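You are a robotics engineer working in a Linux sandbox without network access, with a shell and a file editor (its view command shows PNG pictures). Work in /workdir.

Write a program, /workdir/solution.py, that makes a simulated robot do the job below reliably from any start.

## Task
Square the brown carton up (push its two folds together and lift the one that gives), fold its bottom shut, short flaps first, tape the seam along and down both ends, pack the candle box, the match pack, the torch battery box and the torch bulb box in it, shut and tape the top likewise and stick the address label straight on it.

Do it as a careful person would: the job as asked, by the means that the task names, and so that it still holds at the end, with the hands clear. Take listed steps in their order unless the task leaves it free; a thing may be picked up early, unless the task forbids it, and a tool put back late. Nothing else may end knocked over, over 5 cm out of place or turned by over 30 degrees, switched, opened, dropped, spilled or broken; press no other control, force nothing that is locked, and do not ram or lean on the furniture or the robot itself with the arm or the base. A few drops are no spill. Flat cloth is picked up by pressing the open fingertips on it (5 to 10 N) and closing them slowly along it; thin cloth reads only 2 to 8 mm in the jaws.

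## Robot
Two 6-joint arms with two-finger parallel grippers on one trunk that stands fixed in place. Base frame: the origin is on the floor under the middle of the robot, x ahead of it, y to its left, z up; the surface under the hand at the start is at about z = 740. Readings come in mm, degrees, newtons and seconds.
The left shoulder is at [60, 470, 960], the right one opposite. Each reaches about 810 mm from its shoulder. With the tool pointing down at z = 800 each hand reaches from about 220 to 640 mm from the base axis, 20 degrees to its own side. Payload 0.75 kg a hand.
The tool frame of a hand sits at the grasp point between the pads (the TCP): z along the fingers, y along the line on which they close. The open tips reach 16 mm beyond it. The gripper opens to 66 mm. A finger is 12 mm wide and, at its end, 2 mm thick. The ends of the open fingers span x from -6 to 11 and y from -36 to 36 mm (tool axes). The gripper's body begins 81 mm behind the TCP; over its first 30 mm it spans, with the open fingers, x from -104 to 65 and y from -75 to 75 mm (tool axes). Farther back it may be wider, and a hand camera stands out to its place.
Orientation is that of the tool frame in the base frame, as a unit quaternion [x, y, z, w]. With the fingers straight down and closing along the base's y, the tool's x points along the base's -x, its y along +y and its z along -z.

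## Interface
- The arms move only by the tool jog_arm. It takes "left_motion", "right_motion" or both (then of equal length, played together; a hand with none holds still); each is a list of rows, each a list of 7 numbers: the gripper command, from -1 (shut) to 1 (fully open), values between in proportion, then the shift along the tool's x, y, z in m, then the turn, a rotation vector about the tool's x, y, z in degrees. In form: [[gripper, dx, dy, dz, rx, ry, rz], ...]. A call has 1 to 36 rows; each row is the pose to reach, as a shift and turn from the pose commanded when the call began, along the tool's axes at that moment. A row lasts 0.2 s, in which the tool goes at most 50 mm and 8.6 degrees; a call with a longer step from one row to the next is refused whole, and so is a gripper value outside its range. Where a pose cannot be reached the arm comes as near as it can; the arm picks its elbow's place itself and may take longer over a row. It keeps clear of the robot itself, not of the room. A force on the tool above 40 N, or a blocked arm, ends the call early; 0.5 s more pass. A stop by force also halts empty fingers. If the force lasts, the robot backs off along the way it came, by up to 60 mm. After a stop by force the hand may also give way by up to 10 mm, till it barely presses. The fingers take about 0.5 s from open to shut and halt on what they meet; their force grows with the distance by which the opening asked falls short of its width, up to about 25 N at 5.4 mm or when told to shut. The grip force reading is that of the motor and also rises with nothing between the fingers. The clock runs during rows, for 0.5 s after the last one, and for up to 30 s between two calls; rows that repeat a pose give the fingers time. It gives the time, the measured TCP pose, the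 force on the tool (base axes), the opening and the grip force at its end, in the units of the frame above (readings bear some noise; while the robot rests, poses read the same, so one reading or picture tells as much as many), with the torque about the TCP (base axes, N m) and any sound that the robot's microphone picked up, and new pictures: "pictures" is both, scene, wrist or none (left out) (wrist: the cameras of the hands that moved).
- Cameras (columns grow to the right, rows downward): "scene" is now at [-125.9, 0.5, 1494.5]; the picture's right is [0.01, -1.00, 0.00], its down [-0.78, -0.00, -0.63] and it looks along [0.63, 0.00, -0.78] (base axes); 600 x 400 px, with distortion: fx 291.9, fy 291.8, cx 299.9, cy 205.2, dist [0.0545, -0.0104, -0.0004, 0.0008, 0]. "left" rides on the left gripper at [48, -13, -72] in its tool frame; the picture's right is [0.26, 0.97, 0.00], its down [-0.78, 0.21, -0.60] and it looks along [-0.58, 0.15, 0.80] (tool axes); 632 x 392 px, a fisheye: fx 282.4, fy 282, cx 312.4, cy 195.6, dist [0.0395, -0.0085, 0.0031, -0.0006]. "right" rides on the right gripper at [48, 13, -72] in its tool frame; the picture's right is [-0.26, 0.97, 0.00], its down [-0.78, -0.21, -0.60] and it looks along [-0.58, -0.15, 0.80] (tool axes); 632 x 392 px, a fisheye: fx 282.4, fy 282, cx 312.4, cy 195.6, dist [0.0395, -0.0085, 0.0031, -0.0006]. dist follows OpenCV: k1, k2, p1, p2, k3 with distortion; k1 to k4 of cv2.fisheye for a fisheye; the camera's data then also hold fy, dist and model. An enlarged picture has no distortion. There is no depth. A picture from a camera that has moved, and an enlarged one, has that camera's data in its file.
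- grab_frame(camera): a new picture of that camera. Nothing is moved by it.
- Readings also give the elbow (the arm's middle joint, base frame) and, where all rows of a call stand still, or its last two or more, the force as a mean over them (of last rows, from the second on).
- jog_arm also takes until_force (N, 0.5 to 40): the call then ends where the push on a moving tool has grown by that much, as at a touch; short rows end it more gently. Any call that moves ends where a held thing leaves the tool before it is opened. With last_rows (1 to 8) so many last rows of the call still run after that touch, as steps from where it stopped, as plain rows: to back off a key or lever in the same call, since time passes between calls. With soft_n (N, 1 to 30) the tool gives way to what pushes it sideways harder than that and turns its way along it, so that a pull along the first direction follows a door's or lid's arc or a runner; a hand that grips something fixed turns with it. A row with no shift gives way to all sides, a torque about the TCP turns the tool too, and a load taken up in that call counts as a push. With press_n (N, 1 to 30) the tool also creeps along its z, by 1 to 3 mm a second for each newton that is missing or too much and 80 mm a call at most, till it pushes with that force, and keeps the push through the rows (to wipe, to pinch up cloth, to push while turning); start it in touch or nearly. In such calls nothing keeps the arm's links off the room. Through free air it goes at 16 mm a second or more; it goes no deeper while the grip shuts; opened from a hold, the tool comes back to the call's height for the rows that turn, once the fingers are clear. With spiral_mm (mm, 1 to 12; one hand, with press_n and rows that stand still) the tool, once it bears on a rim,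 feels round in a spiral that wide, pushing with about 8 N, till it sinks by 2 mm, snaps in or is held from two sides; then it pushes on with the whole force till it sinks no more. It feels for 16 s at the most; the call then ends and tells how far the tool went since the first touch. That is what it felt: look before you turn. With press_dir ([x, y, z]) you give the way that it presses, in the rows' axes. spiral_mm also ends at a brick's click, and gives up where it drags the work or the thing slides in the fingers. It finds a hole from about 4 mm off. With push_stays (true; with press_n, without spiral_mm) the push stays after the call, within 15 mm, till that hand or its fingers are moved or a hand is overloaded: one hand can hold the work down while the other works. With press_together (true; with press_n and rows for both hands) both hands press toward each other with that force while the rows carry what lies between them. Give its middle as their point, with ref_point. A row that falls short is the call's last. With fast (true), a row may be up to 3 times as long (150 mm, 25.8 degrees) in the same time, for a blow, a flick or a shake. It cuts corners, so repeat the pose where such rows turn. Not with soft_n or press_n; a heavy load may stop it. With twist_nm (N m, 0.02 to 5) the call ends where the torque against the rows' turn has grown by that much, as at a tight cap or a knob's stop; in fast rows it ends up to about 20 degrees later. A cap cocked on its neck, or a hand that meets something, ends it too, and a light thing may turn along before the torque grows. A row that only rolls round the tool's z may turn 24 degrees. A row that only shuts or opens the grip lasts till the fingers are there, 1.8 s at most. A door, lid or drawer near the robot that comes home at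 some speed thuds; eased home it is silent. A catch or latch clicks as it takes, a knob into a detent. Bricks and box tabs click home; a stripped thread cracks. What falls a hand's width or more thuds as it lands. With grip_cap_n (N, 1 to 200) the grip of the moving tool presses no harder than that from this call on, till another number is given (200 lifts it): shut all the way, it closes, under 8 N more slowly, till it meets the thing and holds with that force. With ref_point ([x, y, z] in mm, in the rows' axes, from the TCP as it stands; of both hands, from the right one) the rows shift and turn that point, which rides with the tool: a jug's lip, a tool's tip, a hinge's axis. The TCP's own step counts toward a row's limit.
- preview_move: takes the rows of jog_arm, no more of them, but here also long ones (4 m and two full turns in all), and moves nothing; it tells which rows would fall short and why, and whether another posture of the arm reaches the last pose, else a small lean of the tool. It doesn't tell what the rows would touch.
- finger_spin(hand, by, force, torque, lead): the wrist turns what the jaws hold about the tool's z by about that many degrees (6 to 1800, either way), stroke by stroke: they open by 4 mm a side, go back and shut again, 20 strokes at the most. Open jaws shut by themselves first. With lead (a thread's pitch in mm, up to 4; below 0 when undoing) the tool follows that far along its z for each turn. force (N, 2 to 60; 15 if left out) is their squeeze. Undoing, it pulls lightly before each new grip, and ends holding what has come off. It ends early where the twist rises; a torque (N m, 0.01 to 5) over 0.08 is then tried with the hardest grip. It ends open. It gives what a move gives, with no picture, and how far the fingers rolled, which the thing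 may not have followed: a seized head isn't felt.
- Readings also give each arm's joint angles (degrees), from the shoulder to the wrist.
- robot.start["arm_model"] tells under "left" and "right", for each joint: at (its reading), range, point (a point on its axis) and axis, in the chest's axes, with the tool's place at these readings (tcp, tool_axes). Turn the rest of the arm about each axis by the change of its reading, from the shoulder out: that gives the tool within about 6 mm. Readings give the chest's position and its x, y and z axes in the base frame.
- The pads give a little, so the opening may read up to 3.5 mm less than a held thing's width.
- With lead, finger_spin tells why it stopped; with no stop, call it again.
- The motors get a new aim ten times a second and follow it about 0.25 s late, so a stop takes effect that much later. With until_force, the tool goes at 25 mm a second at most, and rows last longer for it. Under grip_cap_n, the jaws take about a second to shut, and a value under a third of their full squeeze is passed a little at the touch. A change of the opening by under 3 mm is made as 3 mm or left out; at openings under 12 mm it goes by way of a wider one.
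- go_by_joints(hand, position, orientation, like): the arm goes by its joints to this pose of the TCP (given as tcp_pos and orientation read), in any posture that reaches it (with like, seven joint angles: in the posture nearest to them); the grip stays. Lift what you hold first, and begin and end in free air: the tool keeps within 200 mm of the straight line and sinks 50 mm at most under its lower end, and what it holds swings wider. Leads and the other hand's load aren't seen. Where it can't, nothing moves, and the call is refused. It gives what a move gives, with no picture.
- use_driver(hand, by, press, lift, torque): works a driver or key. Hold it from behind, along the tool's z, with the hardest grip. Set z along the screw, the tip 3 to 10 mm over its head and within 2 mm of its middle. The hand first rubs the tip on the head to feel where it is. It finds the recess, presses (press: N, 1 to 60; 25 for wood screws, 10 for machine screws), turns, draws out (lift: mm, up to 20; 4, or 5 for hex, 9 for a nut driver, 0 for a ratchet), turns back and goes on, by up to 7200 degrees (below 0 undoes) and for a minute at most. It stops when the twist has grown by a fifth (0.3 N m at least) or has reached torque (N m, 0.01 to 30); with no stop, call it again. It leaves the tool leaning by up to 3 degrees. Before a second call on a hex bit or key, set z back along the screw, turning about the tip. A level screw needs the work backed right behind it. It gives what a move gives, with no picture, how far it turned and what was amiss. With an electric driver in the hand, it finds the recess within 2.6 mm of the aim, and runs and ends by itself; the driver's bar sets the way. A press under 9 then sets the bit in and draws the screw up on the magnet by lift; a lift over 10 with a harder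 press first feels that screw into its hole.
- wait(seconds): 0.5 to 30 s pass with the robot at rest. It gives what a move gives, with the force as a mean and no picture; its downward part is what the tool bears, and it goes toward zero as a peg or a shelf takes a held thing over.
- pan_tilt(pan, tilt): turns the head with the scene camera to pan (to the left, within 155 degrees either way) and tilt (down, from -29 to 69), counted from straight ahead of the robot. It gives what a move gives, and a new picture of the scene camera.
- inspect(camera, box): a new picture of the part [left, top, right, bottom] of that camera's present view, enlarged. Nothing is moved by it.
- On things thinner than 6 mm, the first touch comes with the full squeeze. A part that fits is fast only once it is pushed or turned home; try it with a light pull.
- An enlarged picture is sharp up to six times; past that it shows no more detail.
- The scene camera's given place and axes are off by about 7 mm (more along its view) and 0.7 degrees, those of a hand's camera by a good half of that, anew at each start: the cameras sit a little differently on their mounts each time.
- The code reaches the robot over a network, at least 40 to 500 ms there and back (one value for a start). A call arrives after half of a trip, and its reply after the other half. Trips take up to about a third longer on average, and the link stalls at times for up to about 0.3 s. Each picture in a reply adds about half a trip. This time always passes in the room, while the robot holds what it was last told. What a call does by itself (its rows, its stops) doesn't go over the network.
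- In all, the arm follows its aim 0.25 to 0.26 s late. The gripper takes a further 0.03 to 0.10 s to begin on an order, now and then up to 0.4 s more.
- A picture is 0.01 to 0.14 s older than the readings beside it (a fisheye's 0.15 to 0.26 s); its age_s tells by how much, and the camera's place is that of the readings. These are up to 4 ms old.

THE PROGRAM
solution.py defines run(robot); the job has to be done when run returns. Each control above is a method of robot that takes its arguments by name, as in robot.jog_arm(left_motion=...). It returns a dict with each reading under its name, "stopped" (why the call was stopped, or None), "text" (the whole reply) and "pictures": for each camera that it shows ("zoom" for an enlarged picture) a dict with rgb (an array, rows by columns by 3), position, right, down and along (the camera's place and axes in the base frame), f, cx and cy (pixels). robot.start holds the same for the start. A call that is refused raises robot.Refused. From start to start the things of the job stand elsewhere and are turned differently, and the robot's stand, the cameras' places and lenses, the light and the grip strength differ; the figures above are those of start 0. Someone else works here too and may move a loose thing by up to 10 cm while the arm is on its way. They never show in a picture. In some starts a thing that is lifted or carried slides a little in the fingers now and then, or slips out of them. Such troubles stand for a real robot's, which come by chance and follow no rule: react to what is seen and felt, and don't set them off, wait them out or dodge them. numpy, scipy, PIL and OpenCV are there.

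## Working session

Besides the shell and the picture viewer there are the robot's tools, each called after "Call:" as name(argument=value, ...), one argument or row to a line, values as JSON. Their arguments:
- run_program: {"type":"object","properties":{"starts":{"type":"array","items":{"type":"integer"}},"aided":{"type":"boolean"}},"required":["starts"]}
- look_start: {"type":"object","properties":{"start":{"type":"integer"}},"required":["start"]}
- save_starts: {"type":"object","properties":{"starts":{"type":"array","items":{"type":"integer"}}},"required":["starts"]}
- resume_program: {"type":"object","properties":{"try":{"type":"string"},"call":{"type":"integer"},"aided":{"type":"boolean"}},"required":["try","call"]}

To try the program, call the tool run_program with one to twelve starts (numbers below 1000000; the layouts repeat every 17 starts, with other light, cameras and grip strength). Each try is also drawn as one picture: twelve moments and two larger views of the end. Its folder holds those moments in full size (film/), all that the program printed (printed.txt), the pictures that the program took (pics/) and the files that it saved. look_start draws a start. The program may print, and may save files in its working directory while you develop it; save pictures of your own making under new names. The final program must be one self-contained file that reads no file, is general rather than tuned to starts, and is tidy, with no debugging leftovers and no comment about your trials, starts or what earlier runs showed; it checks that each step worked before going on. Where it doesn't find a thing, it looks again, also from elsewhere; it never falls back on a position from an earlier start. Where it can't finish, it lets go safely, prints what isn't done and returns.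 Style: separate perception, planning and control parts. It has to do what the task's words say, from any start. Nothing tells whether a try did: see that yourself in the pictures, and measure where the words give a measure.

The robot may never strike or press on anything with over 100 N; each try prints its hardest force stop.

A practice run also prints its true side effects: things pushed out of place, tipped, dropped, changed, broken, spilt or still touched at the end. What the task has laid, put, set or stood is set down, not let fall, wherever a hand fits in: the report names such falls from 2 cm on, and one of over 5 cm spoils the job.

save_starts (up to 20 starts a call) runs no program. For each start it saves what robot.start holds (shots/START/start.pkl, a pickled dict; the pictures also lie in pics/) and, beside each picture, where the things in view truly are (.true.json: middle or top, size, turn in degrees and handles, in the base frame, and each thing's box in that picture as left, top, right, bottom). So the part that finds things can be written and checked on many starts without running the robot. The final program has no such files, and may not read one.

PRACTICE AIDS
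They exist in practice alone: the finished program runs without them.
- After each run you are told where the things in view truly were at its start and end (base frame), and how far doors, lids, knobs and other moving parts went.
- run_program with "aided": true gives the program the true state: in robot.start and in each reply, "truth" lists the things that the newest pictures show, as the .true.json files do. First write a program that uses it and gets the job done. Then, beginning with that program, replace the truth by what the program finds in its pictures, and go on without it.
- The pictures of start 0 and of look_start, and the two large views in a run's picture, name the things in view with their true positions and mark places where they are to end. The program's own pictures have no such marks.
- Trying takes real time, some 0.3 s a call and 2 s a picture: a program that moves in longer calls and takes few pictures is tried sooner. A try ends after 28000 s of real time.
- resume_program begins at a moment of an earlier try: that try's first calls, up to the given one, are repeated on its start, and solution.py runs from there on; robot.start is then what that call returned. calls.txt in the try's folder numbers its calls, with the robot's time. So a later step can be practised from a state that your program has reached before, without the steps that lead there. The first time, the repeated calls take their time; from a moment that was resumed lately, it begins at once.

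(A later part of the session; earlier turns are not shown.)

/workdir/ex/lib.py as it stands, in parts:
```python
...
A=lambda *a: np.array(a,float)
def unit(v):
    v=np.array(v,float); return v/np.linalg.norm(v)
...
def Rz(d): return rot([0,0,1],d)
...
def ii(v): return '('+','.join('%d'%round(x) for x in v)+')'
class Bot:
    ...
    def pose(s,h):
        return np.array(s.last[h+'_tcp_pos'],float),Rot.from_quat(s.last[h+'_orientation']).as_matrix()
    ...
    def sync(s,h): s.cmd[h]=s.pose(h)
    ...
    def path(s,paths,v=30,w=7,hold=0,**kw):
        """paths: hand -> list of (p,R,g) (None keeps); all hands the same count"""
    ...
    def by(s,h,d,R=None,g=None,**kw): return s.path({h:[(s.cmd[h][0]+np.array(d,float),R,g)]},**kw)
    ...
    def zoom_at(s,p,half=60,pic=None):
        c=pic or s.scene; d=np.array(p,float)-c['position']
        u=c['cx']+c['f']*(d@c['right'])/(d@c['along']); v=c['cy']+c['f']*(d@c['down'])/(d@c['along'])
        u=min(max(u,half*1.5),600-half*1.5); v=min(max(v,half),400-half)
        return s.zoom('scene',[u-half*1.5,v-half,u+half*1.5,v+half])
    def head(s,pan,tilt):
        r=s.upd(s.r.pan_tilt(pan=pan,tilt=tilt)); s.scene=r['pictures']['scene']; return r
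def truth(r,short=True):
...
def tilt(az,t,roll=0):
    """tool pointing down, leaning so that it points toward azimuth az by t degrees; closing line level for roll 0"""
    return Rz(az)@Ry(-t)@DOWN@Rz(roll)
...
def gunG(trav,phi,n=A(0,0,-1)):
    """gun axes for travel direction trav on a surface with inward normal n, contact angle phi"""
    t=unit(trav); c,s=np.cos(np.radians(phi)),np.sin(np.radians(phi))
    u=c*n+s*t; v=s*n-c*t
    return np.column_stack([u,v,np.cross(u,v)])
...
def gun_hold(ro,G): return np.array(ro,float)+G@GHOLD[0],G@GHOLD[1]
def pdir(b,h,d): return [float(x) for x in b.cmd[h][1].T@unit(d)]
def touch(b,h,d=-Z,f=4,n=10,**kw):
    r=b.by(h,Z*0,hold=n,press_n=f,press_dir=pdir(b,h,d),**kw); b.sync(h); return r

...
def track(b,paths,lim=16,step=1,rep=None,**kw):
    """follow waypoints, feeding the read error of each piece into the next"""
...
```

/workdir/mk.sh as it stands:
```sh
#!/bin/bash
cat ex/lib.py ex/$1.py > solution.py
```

View /workdir/m.png

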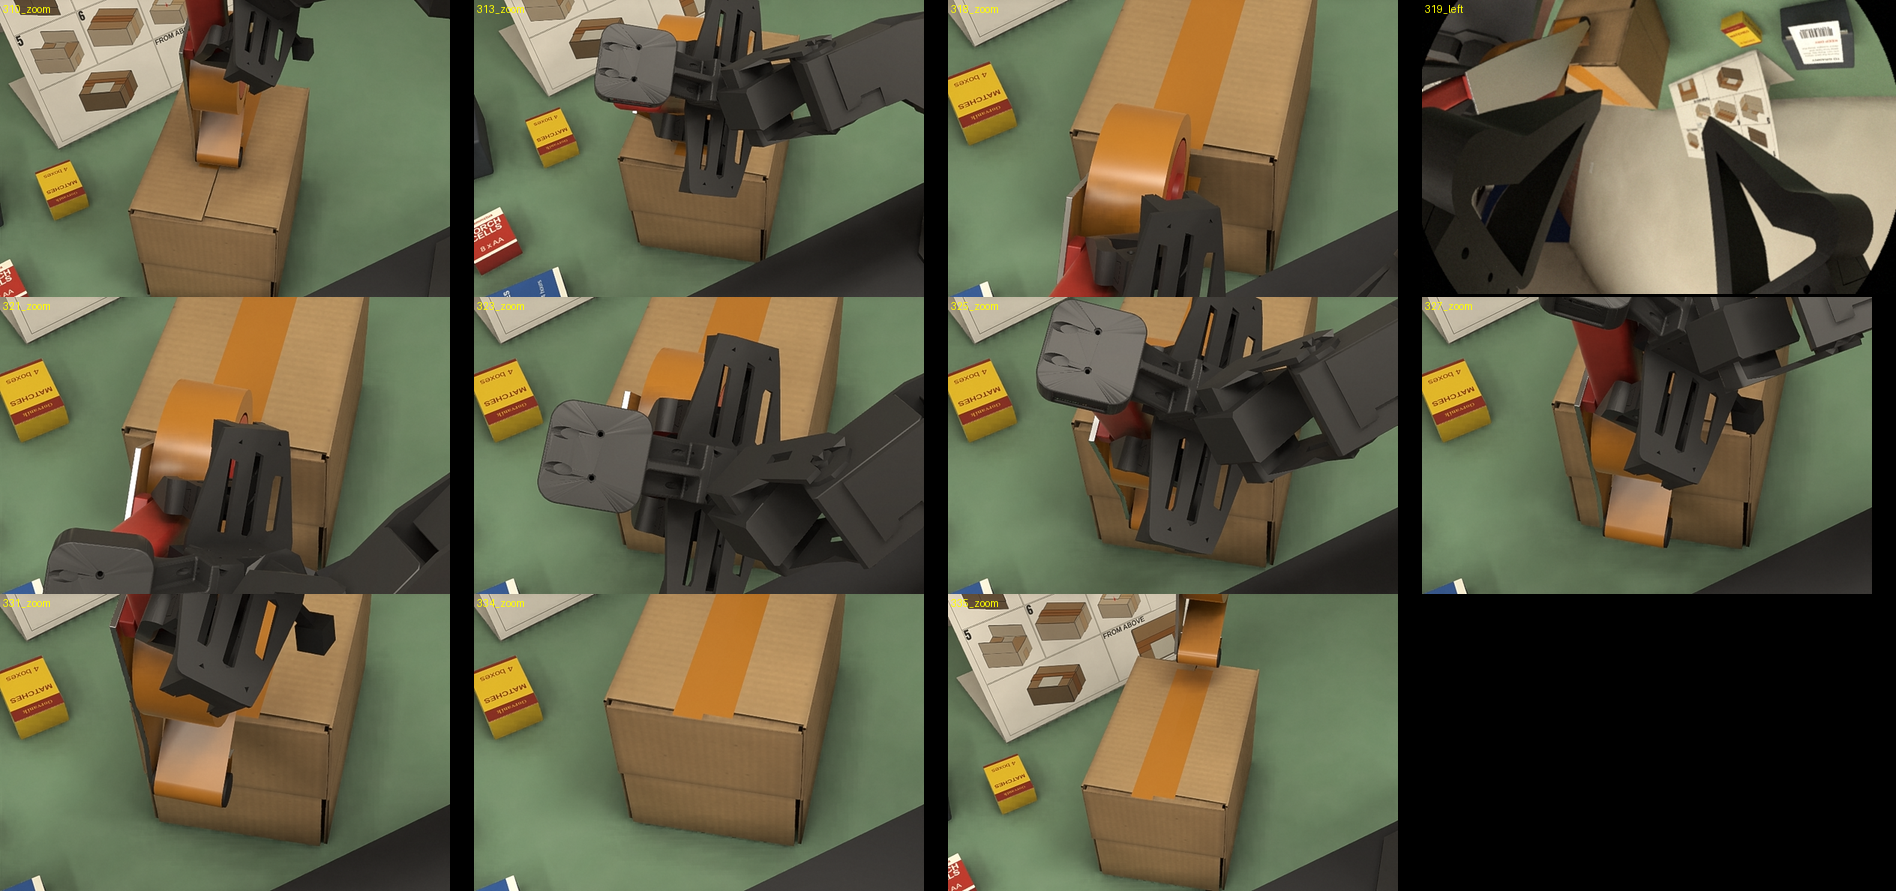

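```bash
cd /workdir
cat > ex/e21.py <<'E'
def run(robot):
    global GHOLD
    GHOLD=(A(-180,32,-3),tilt(0,48,180))
    b=Bot(robot); m=A(378,-262,924); h='right'; t=Rz(140)[:,0]; e2=Rz(50)[:,0]; b.g[h]=-1; b.g['left']=0.5
    b.head(-27,45); look=lambda p=m,k=50: truth(b.zoom_at(p,k))
    def roller():
        p,R=b.pose(h); return p-R@GHOLD[1].T@GHOLD[0]
    def rep(tag,end=''):
        d=roller()-m; print(tag,'s=%.1f z=%.1f y=%.1f'%(d@t,d[2],d@e2),ii(b.last[h+'_force']),b.last.get('sound') or '',end=end)
    P=lambda s,y,z,al: gun_hold(m+t*s+Z*z+e2*y,Rz(2)@gunG(t,al))
    for s,y,al,L in ((-95,50,0,1),(-45,50,0,2.5),(5,50,0,4),(55,50,0,6),(-95,-50,-30,6),(-45,-50,-42,6),(5,-50,-52,6),(55,-50,-62,6)):
        track(b,{h:[P(s,y,60,al),P(s,y,35,al),P(s,y,22,al)]},v=15,w=5)
        s0=roller()[2]; lag=0; F0=b.last[h+'_force'][2]
        for i in range(30):
            b.by(h,-Z*1.2); z=roller()[2]; lag=max(0,lag+1.1-(s0-z)); s0=z
            if lag==0: F0=b.last[h+'_force'][2]
            if lag>L and z<m[2]+19: break
        rep('al %d lag %.1f F0 %.0f'%(al,lag,F0))
        b.by(h,t*30,v=4); rep(' | rolled','\n'); b.by(h,Z*130+t*10,v=15)
        if s==55: b.by(h,A(100,-100,0)); look()
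E
./mk.sh e21
```

```text
(no output)
```

Call:
resume_program(
  try="046_start7",
  call=282,
  aided=true,
)

```text
start 7: the program ran to its end; ended at 769 s after 160 calls; force stops 0; side effects: gp gun is still touched; picture: runs/047_start7/film.png
truly, at the start (base frame, mm): brown carton middle [330.0, -265.0, 742.0], turned -90.0 degrees; candle box middle [289.0, 45.0, 758.0], turned -2.0 degrees; brown carton inside top [285.0, -265.0, 823.0], turned -90.0 degrees; match pack middle [525.0, -58.0, 755.0], turned 92.0 degrees; torch battery box middle [397.0, 58.0, 755.0], turned -83.0 degrees; torch bulb box middle [463.0, 220.0, 757.0], turned -5.0 degrees; address label middle [541.0, 89.0, 815.0], turned -95.0 degrees; brown carton left wall middle [330.0, -230.0, 748.0], turned to 2.0 degrees (shut 90.0, open 0.0); brown carton left top flap middle [417.0, -231.0, 748.0], turned to 0.0 degrees (shut 90.0, open 0.0); brown carton left bottom flap middle [243.0, -230.0, 748.0], turned to 0.0 degrees (shut 90.0, open 0.0); brown carton front top flap middle [421.0, -266.0, 742.0], turned to 0.0 degrees (shut 90.0, open 0.0); brown carton front bottom flap middle [238.0, -265.0, 742.0], turned to 0.0 degrees (shut 90.0, open 0.0); label feeder middle [566.0, 87.0, 777.0], turned -95.0 degrees; brown carton back wall middle [328.0, -425.0, 751.0], turned to 178.0 degrees (shut 90.0, open 0.0); brown carton back top flap middle [420.0, -426.0, 751.0], turned to 0.0 degrees (shut 90.0, open 0.0); brown carton back bottom flap middle [237.0, -425.0, 751.0], turned to 0.0 degrees (shut 90.0, open 0.0)
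truly, at the end (base frame, mm): brown carton middle [326.0, -325.0, 871.0], turned -40.0 degrees; candle box middle [287.0, 50.0, 758.0], turned -1.0 degrees; brown carton inside top [378.0, -262.0, 916.0], turned -40.0 degrees; match pack middle [525.0, -58.0, 755.0], turned 92.0 degrees; torch battery box middle [397.0, 58.0, 755.0], turned -83.0 degrees; torch bulb box middle [463.0, 220.0, 757.0], turned -5.0 degrees; address label middle [541.0, 89.0, 815.0], turned -95.0 degrees; red tape gun middle [290.0, -275.0, 1163.0], turned -35.0 degrees; brown carton left bottom flap middle [318.0, -210.0, 918.0], turned to 89.9 degrees (shut 90.0, open 0.0); brown carton front bottom flap middle [352.0, -293.0, 922.0], turned to 90.2 degrees (shut 90.0, open 0.0); brown carton back bottom flap middle [399.0, -226.0, 922.0], turned to 90.0 degrees (shut 90.0, open 0.0); brown carton left wall middle [285.0, -185.0, 871.0], turned to 92.2 degrees (shut 90.0, open 0.0); brown carton right bottom flap middle [433.0, -309.0, 918.0], turned to 89.9 degrees (shut 90.0, open 0.0); brown carton back wall middle [425.0, -194.0, 871.0], turned to 87.8 degrees (shut 90.0, open 0.0); brown carton left top flap middle [286.0, -185.0, 784.0], turned to 0.7 degrees (shut 90.0, open 0.0); label feeder middle [566.0, 87.0, 777.0], turned -95.0 degrees
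truly, parts that move: brown carton left wall turns from 90 (shut) to 0 (open) degrees: 2 at the start, 2 to 92.3 on the way, 92.2 at the end; brown carton left top flap turns from 90 (shut) to 0 (open) degrees: 0 at the start, 0 to 0.7 on the way, 0.7 at the end; brown carton left bottom flap turns from 90 (shut) to 0 (open) degrees: 0 at the start, 0 to 90 on the way, 89.9 at the end; brown carton front top flap turns from 90 (shut) to 0 (open) degrees: 0 at the start, 0 to 1.9 on the way, 0.4 at the end; brown carton front bottom flap turns from 90 (shut) to 0 (open) degrees: 0 at the start, 0 to 90.3 on the way, 90.2 at the end; brown carton back wall turns from 90 (shut) to 0 (open) degrees: 178 at the start, 87.7 to 178 on the way, 87.8 at the end; brown carton back top flap turns from 90 (shut) to 0 (open) degrees: 0 at the start, 0 to 0.1 on the way, 0.1 at the end; brown carton back bottom flap turns from 90 (shut) to 0 (open) degrees: 0 at the start, 0 to 90.2 on the way, 90 at the end
al 0 lag 1.1 F0 1 s=-95.6 z=12.9 y=50.2 (15,2,2)  | rolled s=-64.1 z=13.1 y=50.1 (13,3,1) 
al 0 lag 2.6 F0 1 s=-42.7 z=13.1 y=49.0 (11,3,2)  | rolled s=-14.5 z=13.0 y=49.0 (11,2,2) 
al 0 lag 4.5 F0 1 s=7.4 z=12.8 y=49.0 (10,4,5)  | rolled s=33.8 z=12.8 y=50.4 (9,4,3) 
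al 0 lag 6.3 F0 -0 s=54.1 z=12.7 y=53.5 (7,4,6)  | rolled s=81.9 z=12.3 y=53.4 (7,4,7) 
   TRUTH carton [326, -325, 871] y-40 t90; bbf=90; bw=87; fbf=90; lbf=89; ltf=0; lw=92; rbf=89; rw=92; gun [470, -298, 1201] y-7 t90
al -30 lag 6.9 F0 1 s=-98.1 z=11.7 y=-49.0 (5,4,5)  | rolled s=-70.3 z=10.6 y=-50.0 (8,4,1) 
al -42 lag 6.7 F0 0 s=-48.6 z=6.3 y=-46.3 (0,1,3)  | rolled s=-26.5 z=4.3 y=-49.9 (0,-5,-3) 
al -52 lag 6.5 F0 0 s=2.1 z=7.5 y=-46.9 (-1,0,2)  | rolled s=24.5 z=6.0 y=-48.8 (2,-7,-3) 
al -62 lag 6.4 F0 1 s=53.5 z=6.0 y=-46.7 (-1,2,3)  | rolled s=77.5 z=4.4 y=-47.1 (3,-6,-2) 
   TRUTH carton [326, -325, 871] y-40 t90; bbf=90; bw=87; fbf=90; lbf=89; ltf=0; lw=92; rbf=89; rw=92; gun [290, -275, 1163] y-35 t93
```

```bash
cd /workdir; cut -c1-200 runs/047*/printed.txt | grep -v WARN; python3 mont.py last 2 1 $(ls runs/047*/pics | grep png | tail -2 | cut -c1-3 | sed 's/^0*//')
```

```text
al 0 lag 1.1 F0 1 s=-95.6 z=12.9 y=50.2 (15,2,2)  | rolled s=-64.1 z=13.1 y=50.1 (13,3,1) 
al 0 lag 2.6 F0 1 s=-42.7 z=13.1 y=49.0 (11,3,2)  | rolled s=-14.5 z=13.0 y=49.0 (11,2,2) 
al 0 lag 4.5 F0 1 s=7.4 z=12.8 y=49.0 (10,4,5)  | rolled s=33.8 z=12.8 y=50.4 (9,4,3) 
al 0 lag 6.3 F0 -0 s=54.1 z=12.7 y=53.5 (7,4,6)  | rolled s=81.9 z=12.3 y=53.4 (7,4,7) 
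   TRUTH carton [326, -325, 871] y-40 t90; bbf=90; bw=87; fbf=90; lbf=89; ltf=0; lw=92; rbf=89; rw=92; gun [470, -298, 1201] y-7 t90
al -30 lag 6.9 F0 1 s=-98.1 z=11.7 y=-49.0 (5,4,5)  | rolled s=-70.3 z=10.6 y=-50.0 (8,4,1) 
al -42 lag 6.7 F0 0 s=-48.6 z=6.3 y=-46.3 (0,1,3)  | rolled s=-26.5 z=4.3 y=-49.9 (0,-5,-3) 
al -52 lag 6.5 F0 0 s=2.1 z=7.5 y=-46.9 (-1,0,2)  | rolled s=24.5 z=6.0 y=-48.8 (2,-7,-3) 
al -62 lag 6.4 F0 1 s=53.5 z=6.0 y=-46.7 (-1,2,3)  | rolled s=77.5 z=4.4 y=-47.1 (3,-6,-2) 
   TRUTH carton [326, -325, 871] y-40 t90; bbf=90; bw=87; fbf=90; lbf=89; ltf=0; lw=92; rbf=89; rw=92; gun [290, -275, 1163] y-35 t93
runs/047_start7 (1200, 396) 2
```

View /workdir/m.png

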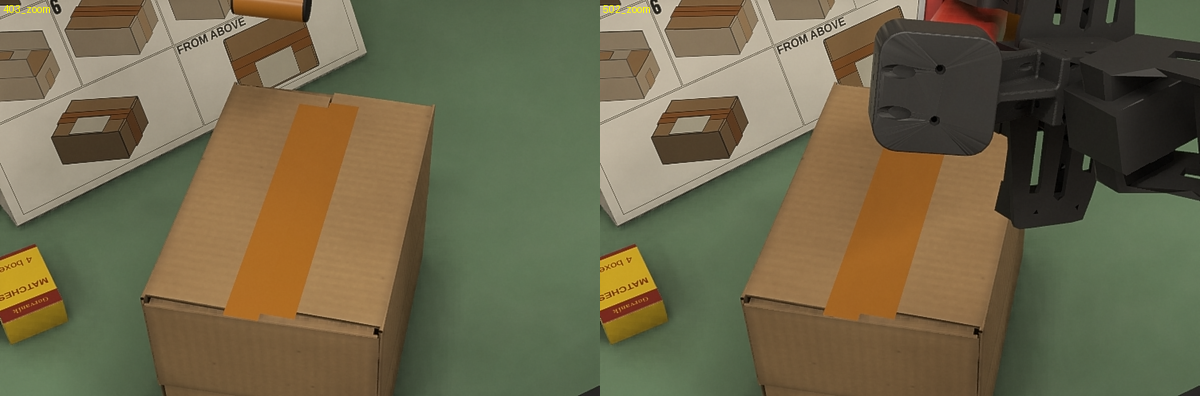

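```bash
cd /workdir; cat > ex/e22.py <<'E'
def run(robot):
    global GHOLD
    GHOLD=(A(-180,32,-3),tilt(0,48,180))
    b=Bot(robot); m=A(378,-262,924); h='right'; t=Rz(140)[:,0]; e2=Rz(50)[:,0]; b.g[h]=-1; b.g['left']=0.5
    b.head(-27,45); look=lambda p=m,k=34: b.zoom_at(p,k)
    def roller():
        p,R=b.pose(h); return p-R@GHOLD[1].T@GHOLD[0]
    def rep(tag,end=''):
        d=roller()-m; print(tag,'s=%.1f z=%.1f y=%.1f'%(d@t,d[2],d@e2),ii(b.last[h+'_force']),b.last.get('sound') or '',end=end)
    P=lambda s,y,z,al: gun_hold(m+t*s+Z*z+e2*y,Rz(2)@gunG(t,al))
    for s,y,al,L in ((-95,50,10,0),(-95,-50,10,4),(-20,50,10,2),(-20,-50,10,6)):
        track(b,{h:[P(s,y,60,al),P(s,y,35,al),P(s,y,22,al)]},v=15,w=5)
        s0=roller()[2]; lag=0; F0=b.last[h+'_force'][2]
        if L==0:
            touch(b,h,f=4); rep('press'); b.by(h,t*40,v=4,press_n=4,press_dir=pdir(b,h,-Z))
        else:
            for i in range(30):
                b.by(h,-Z*1.5); z=roller()[2]; lag=max(0,lag+1.4-(s0-z)); s0=z
                if lag>L and z<m[2]+19: break
            rep('al %d lag %.1f F0 %.0f'%(al,lag,F0)); b.by(h,t*40,v=4)
        rep(' | rolled'); b.sync(h); c=m+t*(s+20)+e2*y+Z*25
        for dz in (30,30,40,50):
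            b.by(h,Z*dz,v=10); print(' up %d'%(roller()[2]-m[2]),b.last.get('sound') or '',end=''); look(c)
        print()
E
./mk.sh e22
```

```text
(no output)
```

Call:
resume_program(
  try="046_start7",
  call=282,
)

```text
start 7: the program ran to its end; ended at 651 s after 71 calls; force stops 0; side effects: gp gun is still touched; picture: runs/048_start7/film.png
truly, at the start (base frame, mm): brown carton middle [330.0, -265.0, 742.0], turned -90.0 degrees; candle box middle [289.0, 45.0, 758.0], turned -2.0 degrees; brown carton inside top [285.0, -265.0, 823.0], turned -90.0 degrees; match pack middle [525.0, -58.0, 755.0], turned 92.0 degrees; torch battery box middle [397.0, 58.0, 755.0], turned -83.0 degrees; torch bulb box middle [463.0, 220.0, 757.0], turned -5.0 degrees; address label middle [541.0, 89.0, 815.0], turned -95.0 degrees; brown carton left wall middle [330.0, -230.0, 748.0], turned to 2.0 degrees (shut 90.0, open 0.0); brown carton left top flap middle [417.0, -231.0, 748.0], turned to 0.0 degrees (shut 90.0, open 0.0); brown carton left bottom flap middle [243.0, -230.0, 748.0], turned to 0.0 degrees (shut 90.0, open 0.0); brown carton front top flap middle [421.0, -266.0, 742.0], turned to 0.0 degrees (shut 90.0, open 0.0); brown carton front bottom flap middle [238.0, -265.0, 742.0], turned to 0.0 degrees (shut 90.0, open 0.0); label feeder middle [566.0, 87.0, 777.0], turned -95.0 degrees; brown carton back wall middle [328.0, -425.0, 751.0], turned to 178.0 degrees (shut 90.0, open 0.0); brown carton back top flap middle [420.0, -426.0, 751.0], turned to 0.0 degrees (shut 90.0, open 0.0); brown carton back bottom flap middle [237.0, -425.0, 751.0], turned to 0.0 degrees (shut 90.0, open 0.0)
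truly, at the end (base frame, mm): brown carton middle [326.0, -325.0, 871.0], turned -40.0 degrees; candle box middle [287.0, 50.0, 758.0], turned -1.0 degrees; brown carton inside top [378.0, -262.0, 916.0], turned -40.0 degrees; match pack middle [525.0, -58.0, 755.0], turned 92.0 degrees; torch battery box middle [397.0, 58.0, 755.0], turned -83.0 degrees; torch bulb box middle [463.0, 220.0, 757.0], turned -5.0 degrees; address label middle [541.0, 89.0, 815.0], turned -95.0 degrees; red tape gun middle [381.0, -338.0, 1212.0], turned 137.0 degrees; brown carton left wall middle [285.0, -185.0, 871.0], turned to 92.2 degrees (shut 90.0, open 0.0); brown carton left bottom flap middle [318.0, -210.0, 918.0], turned to 89.9 degrees (shut 90.0, open 0.0); brown carton front bottom flap middle [352.0, -293.0, 922.0], turned to 90.2 degrees (shut 90.0, open 0.0); brown carton right bottom flap middle [433.0, -309.0, 918.0], turned to 89.9 degrees (shut 90.0, open 0.0); brown carton back bottom flap middle [399.0, -226.0, 922.0], turned to 90.1 degrees (shut 90.0, open 0.0); brown carton back wall middle [425.0, -194.0, 871.0], turned to 87.8 degrees (shut 90.0, open 0.0); brown carton left top flap middle [286.0, -185.0, 784.0], turned to 0.7 degrees (shut 90.0, open 0.0); brown carton right wall middle [466.0, -334.0, 871.0], turned to 92.2 degrees (shut 90.0, open 0.0)
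truly, parts that move: brown carton left wall turns from 90 (shut) to 0 (open) degrees: 2 at the start, 2 to 92.2 on the way, 92.2 at the end; brown carton left top flap turns from 90 (shut) to 0 (open) degrees: 0 at the start, 0 to 0.7 on the way, 0.7 at the end; brown carton left bottom flap turns from 90 (shut) to 0 (open) degrees: 0 at the start, 0 to 90 on the way, 89.9 at the end; brown carton front top flap turns from 90 (shut) to 0 (open) degrees: 0 at the start, 0 to 0.4 on the way, 0.4 at the end; brown carton front bottom flap turns from 90 (shut) to 0 (open) degrees: 0 at the start, 0 to 90.3 on the way, 90.2 at the end; brown carton back wall turns from 90 (shut) to 0 (open) degrees: 178 at the start, 87.8 to 178 on the way, 87.8 at the end; brown carton back top flap turns from 90 (shut) to 0 (open) degrees: 0 at the start, 0 to 0.1 on the way, 0.1 at the end; brown carton back bottom flap turns from 90 (shut) to 0 (open) degrees: 0 at the start, 0 to 90.1 on the way, 90.1 at the end
press s=-94.2 z=13.2 y=51.6 (13,0,5)  | rolled s=-57.1 z=13.1 y=51.6 (11,1,6)  up 33  up 70  up 110  up 161 
al 10 lag 4.6 F0 -0 s=-94.1 z=15.9 y=-51.4 (11,-1,3)  | rolled s=-55.9 z=16.0 y=-52.5 (10,-2,3)  up 39  up 72  up 115  up 164 
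al 10 lag 2.7 F0 3 s=-20.9 z=16.3 y=51.3 (12,2,5)  | rolled s=17.5 z=16.3 y=51.9 (11,2,4)  up 39  up 71  up 114  up 165 
al 10 lag 6.5 F0 1 s=-19.7 z=15.1 y=-49.5 (9,0,7)  | rolled s=17.4 z=15.3 y=-49.0 (9,0,6)  up 36  up 69  up 110  up 160
```

```bash
cd /workdir; python3 mont.py last 4 0.6 $(ls runs/048*/pics | grep png | tail -16 | cut -c1-3 | sed 's/^0*//')
```

```text
runs/048_start7 (1440, 948) 16
```

View /workdir/m.png

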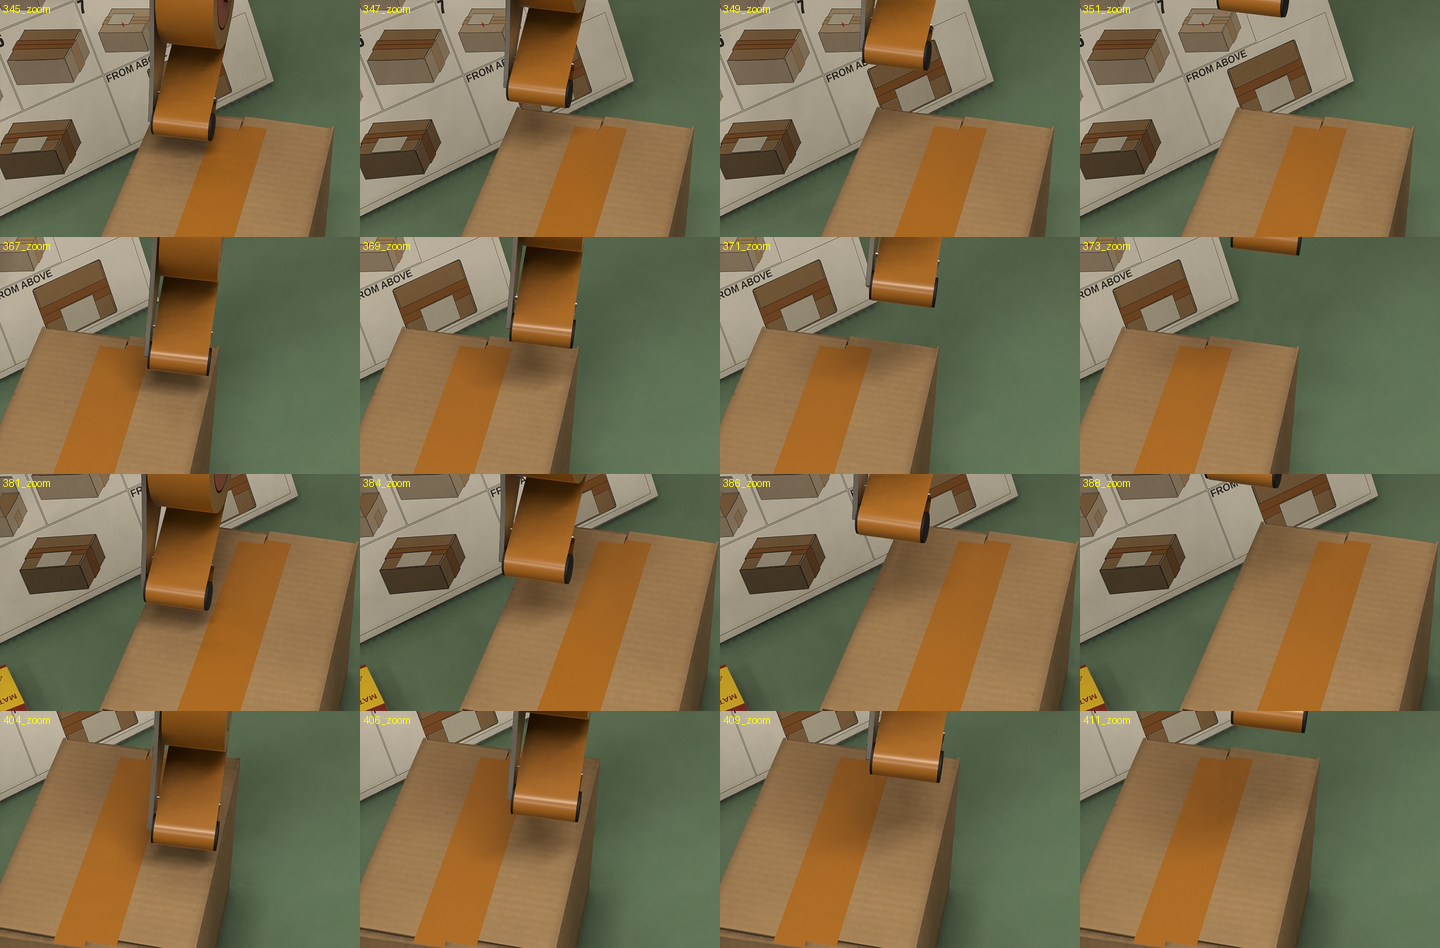

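```bash
cd /workdir
cat > ex/e23.py <<'E'
def run(robot):
    global GHOLD
    GHOLD=(A(-180,32,-3),tilt(0,48,180))
    b=Bot(robot); m=A(378,-262,924); h='right'; t=Rz(140)[:,0]; e2=Rz(50)[:,0]; b.g[h]=-1; b.g['left']=0.5
    b.head(-27,45); look=lambda p=m,k=34: b.zoom_at(p,k)
    def roller():
        p,R=b.pose(h); return p-R@GHOLD[1].T@GHOLD[0]
    def rep(tag,end=''):
        d=roller()-m; print(tag,'s=%.1f z=%.1f y=%.1f'%(d@t,d[2],d@e2),ii(b.last[h+'_force']),b.last.get('sound') or '',end=end)
    P=lambda s,y,z,al: gun_hold(m+t*s+Z*z+e2*y,Rz(2)@gunG(t,al))
    for s,y,al,L in ((-60,0,10,0.8),(-60,0,10,2),(-60,0,10,3.2),(-60,0,10,5),(-60,0,-30,7),(-60,0,-45,7),(-60,0,-60,7),(-60,20,10,7)):
        track(b,{h:[P(s,y,60,al),P(s,y,35,al),P(s,y,22,al)]},v=15,w=5)
        s0=roller()[2]; lag=0; F0=b.last[h+'_force'][2]
        for i in range(30):
            b.by(h,-Z*1.2); z=roller()[2]; lag=max(0,lag+1.1-(s0-z)); s0=z
            if lag>L and z<m[2]+19: break
        rep('al %d lag %.1f F0 %.0f'%(al,lag,F0)); b.by(h,t*25,v=4)
        rep(' | rolled'); b.sync(h); c=m+t*(s+20)+Z*35
        p=roller(); track(b,{h:[P(s+25,y,35,al),P(s+25,y+15,55,max(al,-10))]},v=8,w=5); look(c)
        b.by(h,Z*90,v=10); print(' up %d'%(roller()[2]-m[2]),b.last.get('sound') or ''); look(c)
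E
./mk.sh e23
```

```text
(no output)
```

Call:
resume_program(
  try="046_start7",
  call=282,
)

```text
start 7: the program ran to its end; ended at 810 s after 187 calls; force stops 0; side effects: gp gun is still touched; picture: runs/049_start7/film.png
truly, at the start (base frame, mm): brown carton middle [330.0, -265.0, 742.0], turned -90.0 degrees; candle box middle [289.0, 45.0, 758.0], turned -2.0 degrees; brown carton inside top [285.0, -265.0, 823.0], turned -90.0 degrees; match pack middle [525.0, -58.0, 755.0], turned 92.0 degrees; torch battery box middle [397.0, 58.0, 755.0], turned -83.0 degrees; torch bulb box middle [463.0, 220.0, 757.0], turned -5.0 degrees; address label middle [541.0, 89.0, 815.0], turned -95.0 degrees; brown carton left wall middle [330.0, -230.0, 748.0], turned to 2.0 degrees (shut 90.0, open 0.0); brown carton left top flap middle [417.0, -231.0, 748.0], turned to 0.0 degrees (shut 90.0, open 0.0); brown carton left bottom flap middle [243.0, -230.0, 748.0], turned to 0.0 degrees (shut 90.0, open 0.0); brown carton front top flap middle [421.0, -266.0, 742.0], turned to 0.0 degrees (shut 90.0, open 0.0); brown carton front bottom flap middle [238.0, -265.0, 742.0], turned to 0.0 degrees (shut 90.0, open 0.0); label feeder middle [566.0, 87.0, 777.0], turned -95.0 degrees; brown carton back wall middle [328.0, -425.0, 751.0], turned to 178.0 degrees (shut 90.0, open 0.0); brown carton back top flap middle [420.0, -426.0, 751.0], turned to 0.0 degrees (shut 90.0, open 0.0); brown carton back bottom flap middle [237.0, -425.0, 751.0], turned to 0.0 degrees (shut 90.0, open 0.0)
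truly, at the end (base frame, mm): brown carton middle [326.0, -325.0, 871.0], turned -40.0 degrees; candle box middle [287.0, 50.0, 758.0], turned -1.0 degrees; brown carton inside top [378.0, -262.0, 916.0], turned -40.0 degrees; match pack middle [525.0, -58.0, 755.0], turned 92.0 degrees; torch battery box middle [397.0, 58.0, 755.0], turned -83.0 degrees; torch bulb box middle [463.0, 220.0, 757.0], turned -5.0 degrees; address label middle [541.0, 89.0, 815.0], turned -95.0 degrees; red tape gun middle [479.0, -302.0, 1201.0], turned 142.0 degrees; brown carton left wall middle [285.0, -185.0, 871.0], turned to 92.2 degrees (shut 90.0, open 0.0); brown carton left bottom flap middle [318.0, -210.0, 918.0], turned to 89.9 degrees (shut 90.0, open 0.0); brown carton right bottom flap middle [433.0, -309.0, 918.0], turned to 89.9 degrees (shut 90.0, open 0.0); brown carton back bottom flap middle [399.0, -226.0, 922.0], turned to 90.1 degrees (shut 90.0, open 0.0); brown carton front bottom flap middle [352.0, -293.0, 922.0], turned to 90.2 degrees (shut 90.0, open 0.0); brown carton back wall middle [425.0, -194.0, 871.0], turned to 87.8 degrees (shut 90.0, open 0.0); brown carton left top flap middle [286.0, -185.0, 784.0], turned to 0.7 degrees (shut 90.0, open 0.0); brown carton right wall middle [466.0, -334.0, 871.0], turned to 92.2 degrees (shut 90.0, open 0.0)
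truly, parts that move: brown carton left wall turns from 90 (shut) to 0 (open) degrees: 2 at the start, 2 to 92.2 on the way, 92.2 at the end; brown carton left top flap turns from 90 (shut) to 0 (open) degrees: 0 at the start, 0 to 0.7 on the way, 0.7 at the end; brown carton left bottom flap turns from 90 (shut) to 0 (open) degrees: 0 at the start, 0 to 90 on the way, 89.9 at the end; brown carton front top flap turns from 90 (shut) to 0 (open) degrees: 0 at the start, 0 to 0.4 on the way, 0.4 at the end; brown carton front bottom flap turns from 90 (shut) to 0 (open) degrees: 0 at the start, 0 to 90.3 on the way, 90.2 at the end; brown carton back wall turns from 90 (shut) to 0 (open) degrees: 178 at the start, 87.8 to 178 on the way, 87.8 at the end; brown carton back top flap turns from 90 (shut) to 0 (open) degrees: 0 at the start, 0 to 0.1 on the way, 0.1 at the end; brown carton back bottom flap turns from 90 (shut) to 0 (open) degrees: 0 at the start, 0 to 90.1 on the way, 90.1 at the end
al 10 lag 1.1 F0 -0 s=-60.2 z=12.9 y=2.3 (11,0,3)  | rolled s=-34.8 z=12.8 y=3.7 (12,0,2)  up 155 
al 10 lag 2.8 F0 0 s=-59.3 z=12.9 y=-0.9 (12,0,3)  | rolled s=-34.9 z=12.9 y=-0.7 (12,0,2)  up 154 
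al 10 lag 3.7 F0 -0 s=-60.0 z=12.7 y=1.3 (11,-2,4)  | rolled s=-38.5 z=12.5 y=1.1 (11,-1,4)  up 150 
al 10 lag 5.5 F0 0 s=-57.6 z=12.6 y=-2.3 (12,-1,5)  | rolled s=-36.0 z=12.7 y=-3.2 (10,0,2)  up 156 
al -30 lag 7.1 F0 0 s=-63.8 z=11.9 y=0.5 (4,4,4)  | rolled s=-42.4 z=10.8 y=0.1 (6,5,1)  up 148 
al -45 lag 7.4 F0 -1 s=-60.2 z=7.9 y=-1.6 (1,3,2)  | rolled s=-40.9 z=7.1 y=-5.0 (-2,-5,-4)  up 146 
al -60 lag 7.2 F0 1 s=-58.1 z=4.5 y=0.6 (1,0,4)  | rolled s=-37.3 z=4.5 y=-3.2 (0,-7,-1)  up 148 
al 10 lag 7.8 F0 1 s=-48.4 z=6.0 y=30.8 (8,-2,8)  | rolled s=-25.1 z=6.1 y=30.3 (10,-1,8)  up 149
```

```bash
cd /workdir; python3 mont.py last 4 0.6 $(ls runs/049*/pics | grep png | tail -16 | cut -c1-3 | sed 's/^0*//')
```

```text
runs/049_start7 (1440, 948) 16
```

View /workdir/m.png

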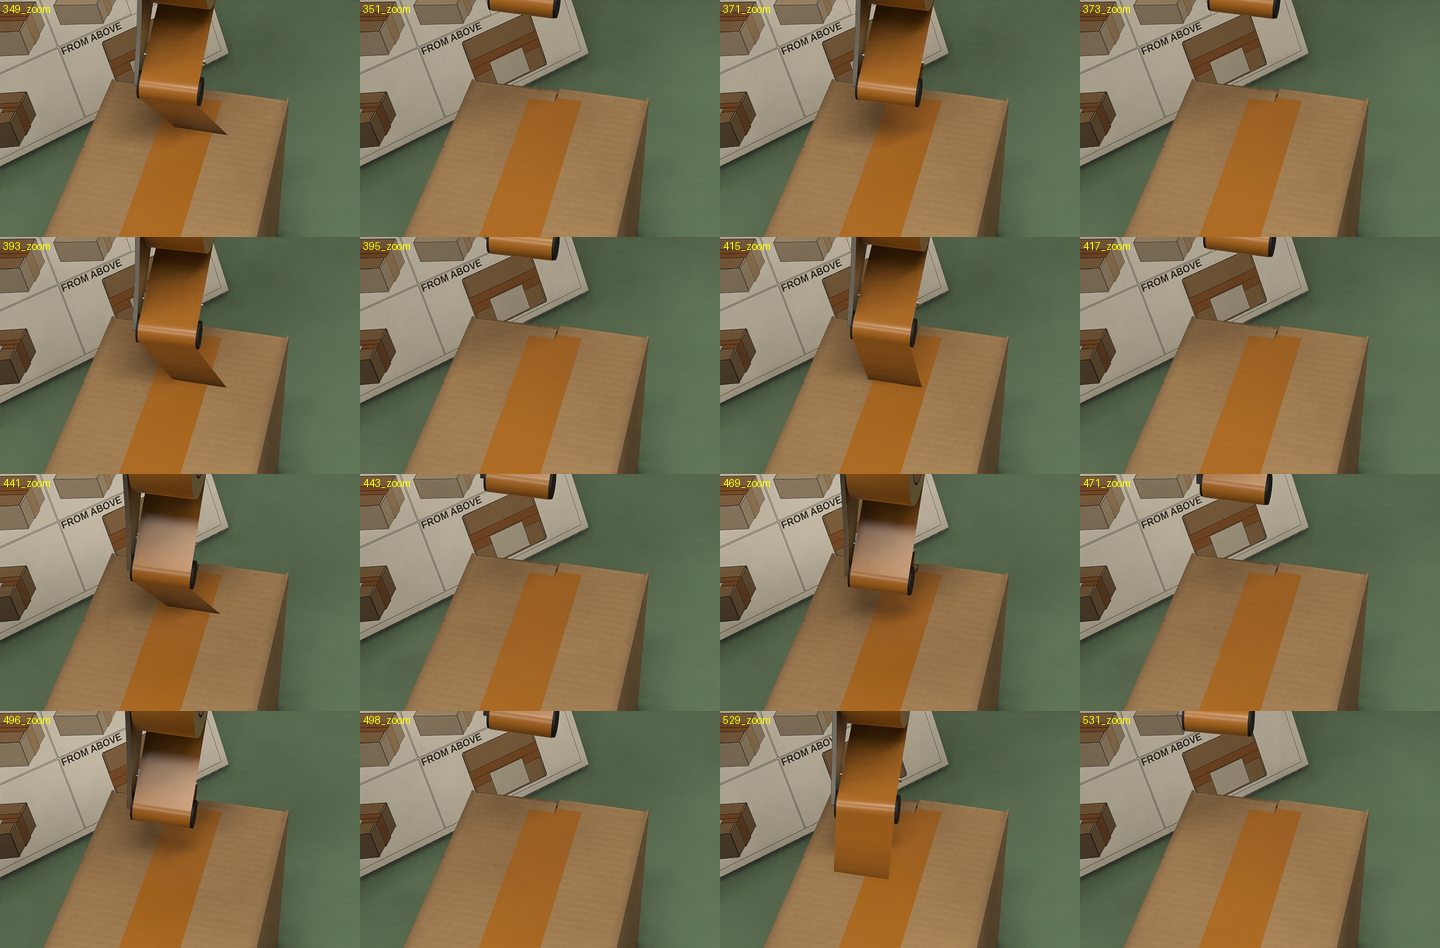

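```bash
cd /workdir
cat > ex/e24.py <<'E'
def run(robot):
    global GHOLD
    GHOLD=(A(-180,32,-3),tilt(0,48,180))
    b=Bot(robot); m=A(357,-247,924); h='right'; t=Rz(141)[:,0]; e2=Rz(51)[:,0]; b.g[h]=-1; b.g['left']=0.5
    b.head(-27,45); look=lambda p=m,k=55: truth(b.zoom_at(p,k))
    def roller():
        p,R=b.pose(h); return p-R@GHOLD[1].T@GHOLD[0]
    def rep(tag,end=''):
        d=roller()-m; print(tag,'s=%.1f z=%.1f y=%.1f'%(d@t,d[2],d@e2),ii(b.last[h+'_force']),b.last['stopped'] or '',b.last.get('sound') or '',end=end)
    P=lambda s,z,al: gun_hold(m+t*s+Z*z,Rz(2)@gunG(t,al))
    def slide(W,d,f,v=3):
        d=unit(d); off=d*((roller()-(m+t*W[0][0]+Z*W[0][1]))@d)
        b.sync(h)
        return b.path({h:[(P(*w)[0]+off,P(*w)[1]) for w in W[1:]]},v=v,w=2,hold=2,press_n=f,press_dir=pdir(b,h,d))
    def creep(d,L):
        s0=roller()@d; lag=0
        for i in range(25):
            b.by(h,d*3); s=roller()@d; lag=max(0,lag+2.6-(s-s0)); s0=s
            if lag>L and i>2: break
        rep('c%d lag %.1f'%(i,lag))
    b.rep('start',['left']); touch(b,'left',f=16,n=10,push_stays=True); b.rep('hold',['left'])
    b.cmd[h]=P(-190,38,0)
    track(b,{h:[P(-175,-10,40),P(-165,-55,40),P(-152,-55,40)]},v=15,w=4); rep('near'); look()
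    creep(t,4); look()
    b.by(h,t*7+Z*12,v=3); rep('up'); look()
    for i in range(8):
        b.by(h,Z*min(20,10-(roller()-m)[2]),v=4); rep('up','\n')
        if (roller()-m)[2]>7: break
    look(m-t*100)
    b.by(h,t*6+Z*22,v=3); rep('over'); look(m-t*100,40)
E
./mk.sh e24
```

```text
(no output)
```

Call:
resume_program(
  try="041_start7",
  call=250,
  aided=true,
)

```text
start 7: the program ran to its end; ended at 514 s after 23 calls; force stops 0; side effects: gp carton back bottom is still touched; gp carton front bottom is still touched; gp gun is still touched; picture: runs/050_start7/film.png
truly, at the start (base frame, mm): brown carton middle [330.0, -265.0, 742.0], turned -90.0 degrees; candle box middle [289.0, 45.0, 758.0], turned -2.0 degrees; brown carton inside top [285.0, -265.0, 823.0], turned -90.0 degrees; match pack middle [525.0, -58.0, 755.0], turned 92.0 degrees; torch battery box middle [397.0, 58.0, 755.0], turned -83.0 degrees; torch bulb box middle [463.0, 220.0, 757.0], turned -5.0 degrees; address label middle [541.0, 89.0, 815.0], turned -95.0 degrees; brown carton left wall middle [330.0, -230.0, 748.0], turned to 2.0 degrees (shut 90.0, open 0.0); brown carton left top flap middle [417.0, -231.0, 748.0], turned to 0.0 degrees (shut 90.0, open 0.0); brown carton left bottom flap middle [243.0, -230.0, 748.0], turned to 0.0 degrees (shut 90.0, open 0.0); brown carton front top flap middle [421.0, -266.0, 742.0], turned to 0.0 degrees (shut 90.0, open 0.0); brown carton front bottom flap middle [238.0, -265.0, 742.0], turned to 0.0 degrees (shut 90.0, open 0.0); label feeder middle [566.0, 87.0, 777.0], turned -95.0 degrees; brown carton back wall middle [328.0, -425.0, 751.0], turned to 178.0 degrees (shut 90.0, open 0.0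); brown carton back top flap middle [420.0, -426.0, 751.0], turned to 0.0 degrees (shut 90.0, open 0.0); brown carton back bottom flap middle [237.0, -425.0, 751.0], turned to 0.0 degrees (shut 90.0, open 0.0)
truly, at the end (base frame, mm): brown carton middle [305.0, -312.0, 871.0], turned -39.0 degrees; candle box middle [287.0, 50.0, 758.0], turned -1.0 degrees; brown carton inside top [356.0, -248.0, 916.0], turned -39.0 degrees; match pack middle [525.0, -58.0, 755.0], turned 92.0 degrees; torch battery box middle [397.0, 58.0, 755.0], turned -83.0 degrees; torch bulb box middle [463.0, 220.0, 757.0], turned -5.0 degrees; address label middle [541.0, 89.0, 815.0], turned -95.0 degrees; brown carton left bottom flap middle [296.0, -197.0, 918.0], turned to 90.0 degrees (shut 90.0, open 0.0); red tape gun middle [549.0, -397.0, 1028.0], turned 140.0 degrees; brown carton left wall middle [263.0, -173.0, 871.0], turned to 92.2 degrees (shut 90.0, open 0.0); brown carton back bottom flap middle [377.0, -212.0, 922.0], turned to 90.3 degrees (shut 90.0, open 0.0); brown carton front bottom flap middle [330.0, -280.0, 922.0], turned to 90.3 degrees (shut 90.0, open 0.0); brown carton back wall middle [403.0, -181.0, 871.0], turned to 87.8 degrees (shut 90.0, open 0.0); brown carton left top flap middle [264.0, -173.0, 784.0], turned to 0.7 degrees (shut 90.0, open 0.0); brown carton right bottom flap middle [412.0, -295.0, 918.0], turned to 90.0 degrees (shut 90.0, open 0.0); brown carton front top flap middle [306.0, -311.0, 780.0], turned to 1.8 degrees (shut 90.0, open 0.0)
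truly, parts that move: brown carton left wall turns from 90 (shut) to 0 (open) degrees: 2 at the start, 2 to 92.3 on the way, 92.2 at the end; brown carton left top flap turns from 90 (shut) to 0 (open) degrees: 0 at the start, 0 to 0.7 on the way, 0.7 at the end; brown carton left bottom flap turns from 90 (shut) to 0 (open) degrees: 0 at the start, 0 to 90 on the way, 90 at the end; brown carton front top flap turns from 90 (shut) to 0 (open) degrees: 0 at the start, 0 to 1.8 on the way, 1.8 at the end; brown carton front bottom flap turns from 90 (shut) to 0 (open) degrees: 0 at the start, 0 to 90.3 on the way, 90.3 at the end; brown carton back wall turns from 90 (shut) to 0 (open) degrees: 178 at the start, 87.7 to 178 on the way, 87.8 at the end; brown carton back top flap turns from 90 (shut) to 0 (open) degrees: 0 at the start, -1.4 to 0 on the way, -1.3 at the end; brown carton back bottom flap turns from 90 (shut) to 0 (open) degrees: 0 at the start, 0 to 90.3 on the way, 90.3 at the end
#1 start t=482.3 | L p(293,-185,941) dp(0,0,0) dR(0,0,0) F(-1,3,10) w49.5
#2 hold t=485.6 | L p(294,-188,941) dp(0,0,0) dR(0,0,0) F(2,-8,18) w49.5
near s=-147.0 z=-49.5 y=4.9 (21,-5,-5)     TRUTH carton [305, -312, 871] y-39 t90; bbf=90; btf=-1; bw=87; fbf=90; lbf=90; ltf=0; lw=92; rbf=90; gun [574, -418, 945] y139 t91
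c7 lag 5.0 s=-130.4 z=-50.1 y=5.2 (21,-6,-6)     TRUTH carton [305, -312, 871] y-39 t90; bbf=90; bw=87; fbf=90; lbf=90; ltf=0; lw=92; rbf=90; rw=92; gun [560, -407, 948] y138 t92
up s=-127.9 z=-40.6 y=3.9 (18,-5,-6)     TRUTH carton [305, -312, 871] y-39 t90; bbf=90; bw=87; fbf=90; lbf=90; ltf=0; lw=92; rbf=90; rw=92; gun [556, -407, 958] y138 t92
up s=-126.0 z=-22.6 y=2.6 (6,-2,-10)  
up s=-126.0 z=-3.4 y=2.4 (6,-2,-10)  
up s=-120.6 z=13.4 y=5.2 (3,1,-10)  
   TRUTH carton [305, -312, 871] y-39 t90; bbf=90; bw=87; fbf=90; ftf=1; lbf=90; ltf=0; lw=92; rbf=90; gun [554, -402, 1008] y139 t91
over s=-112.2 z=35.2 y=5.7 (4,-1,-9)     TRUTH carton [305, -312, 871] y-39 t90; bbf=90; bw=87; fbf=90; ftf=1; lbf=90; ltf=0; lw=92; rbf=90; gun [549, -397, 1028] y140 t90
```

```bash
cd /workdir; python3 mont.py last 3 0.7 $(ls runs/050*/pics | grep png | tail -3 | cut -c1-3 | sed 's/^0*//')
```

```text
runs/050_start7 (1260, 277) 3
```

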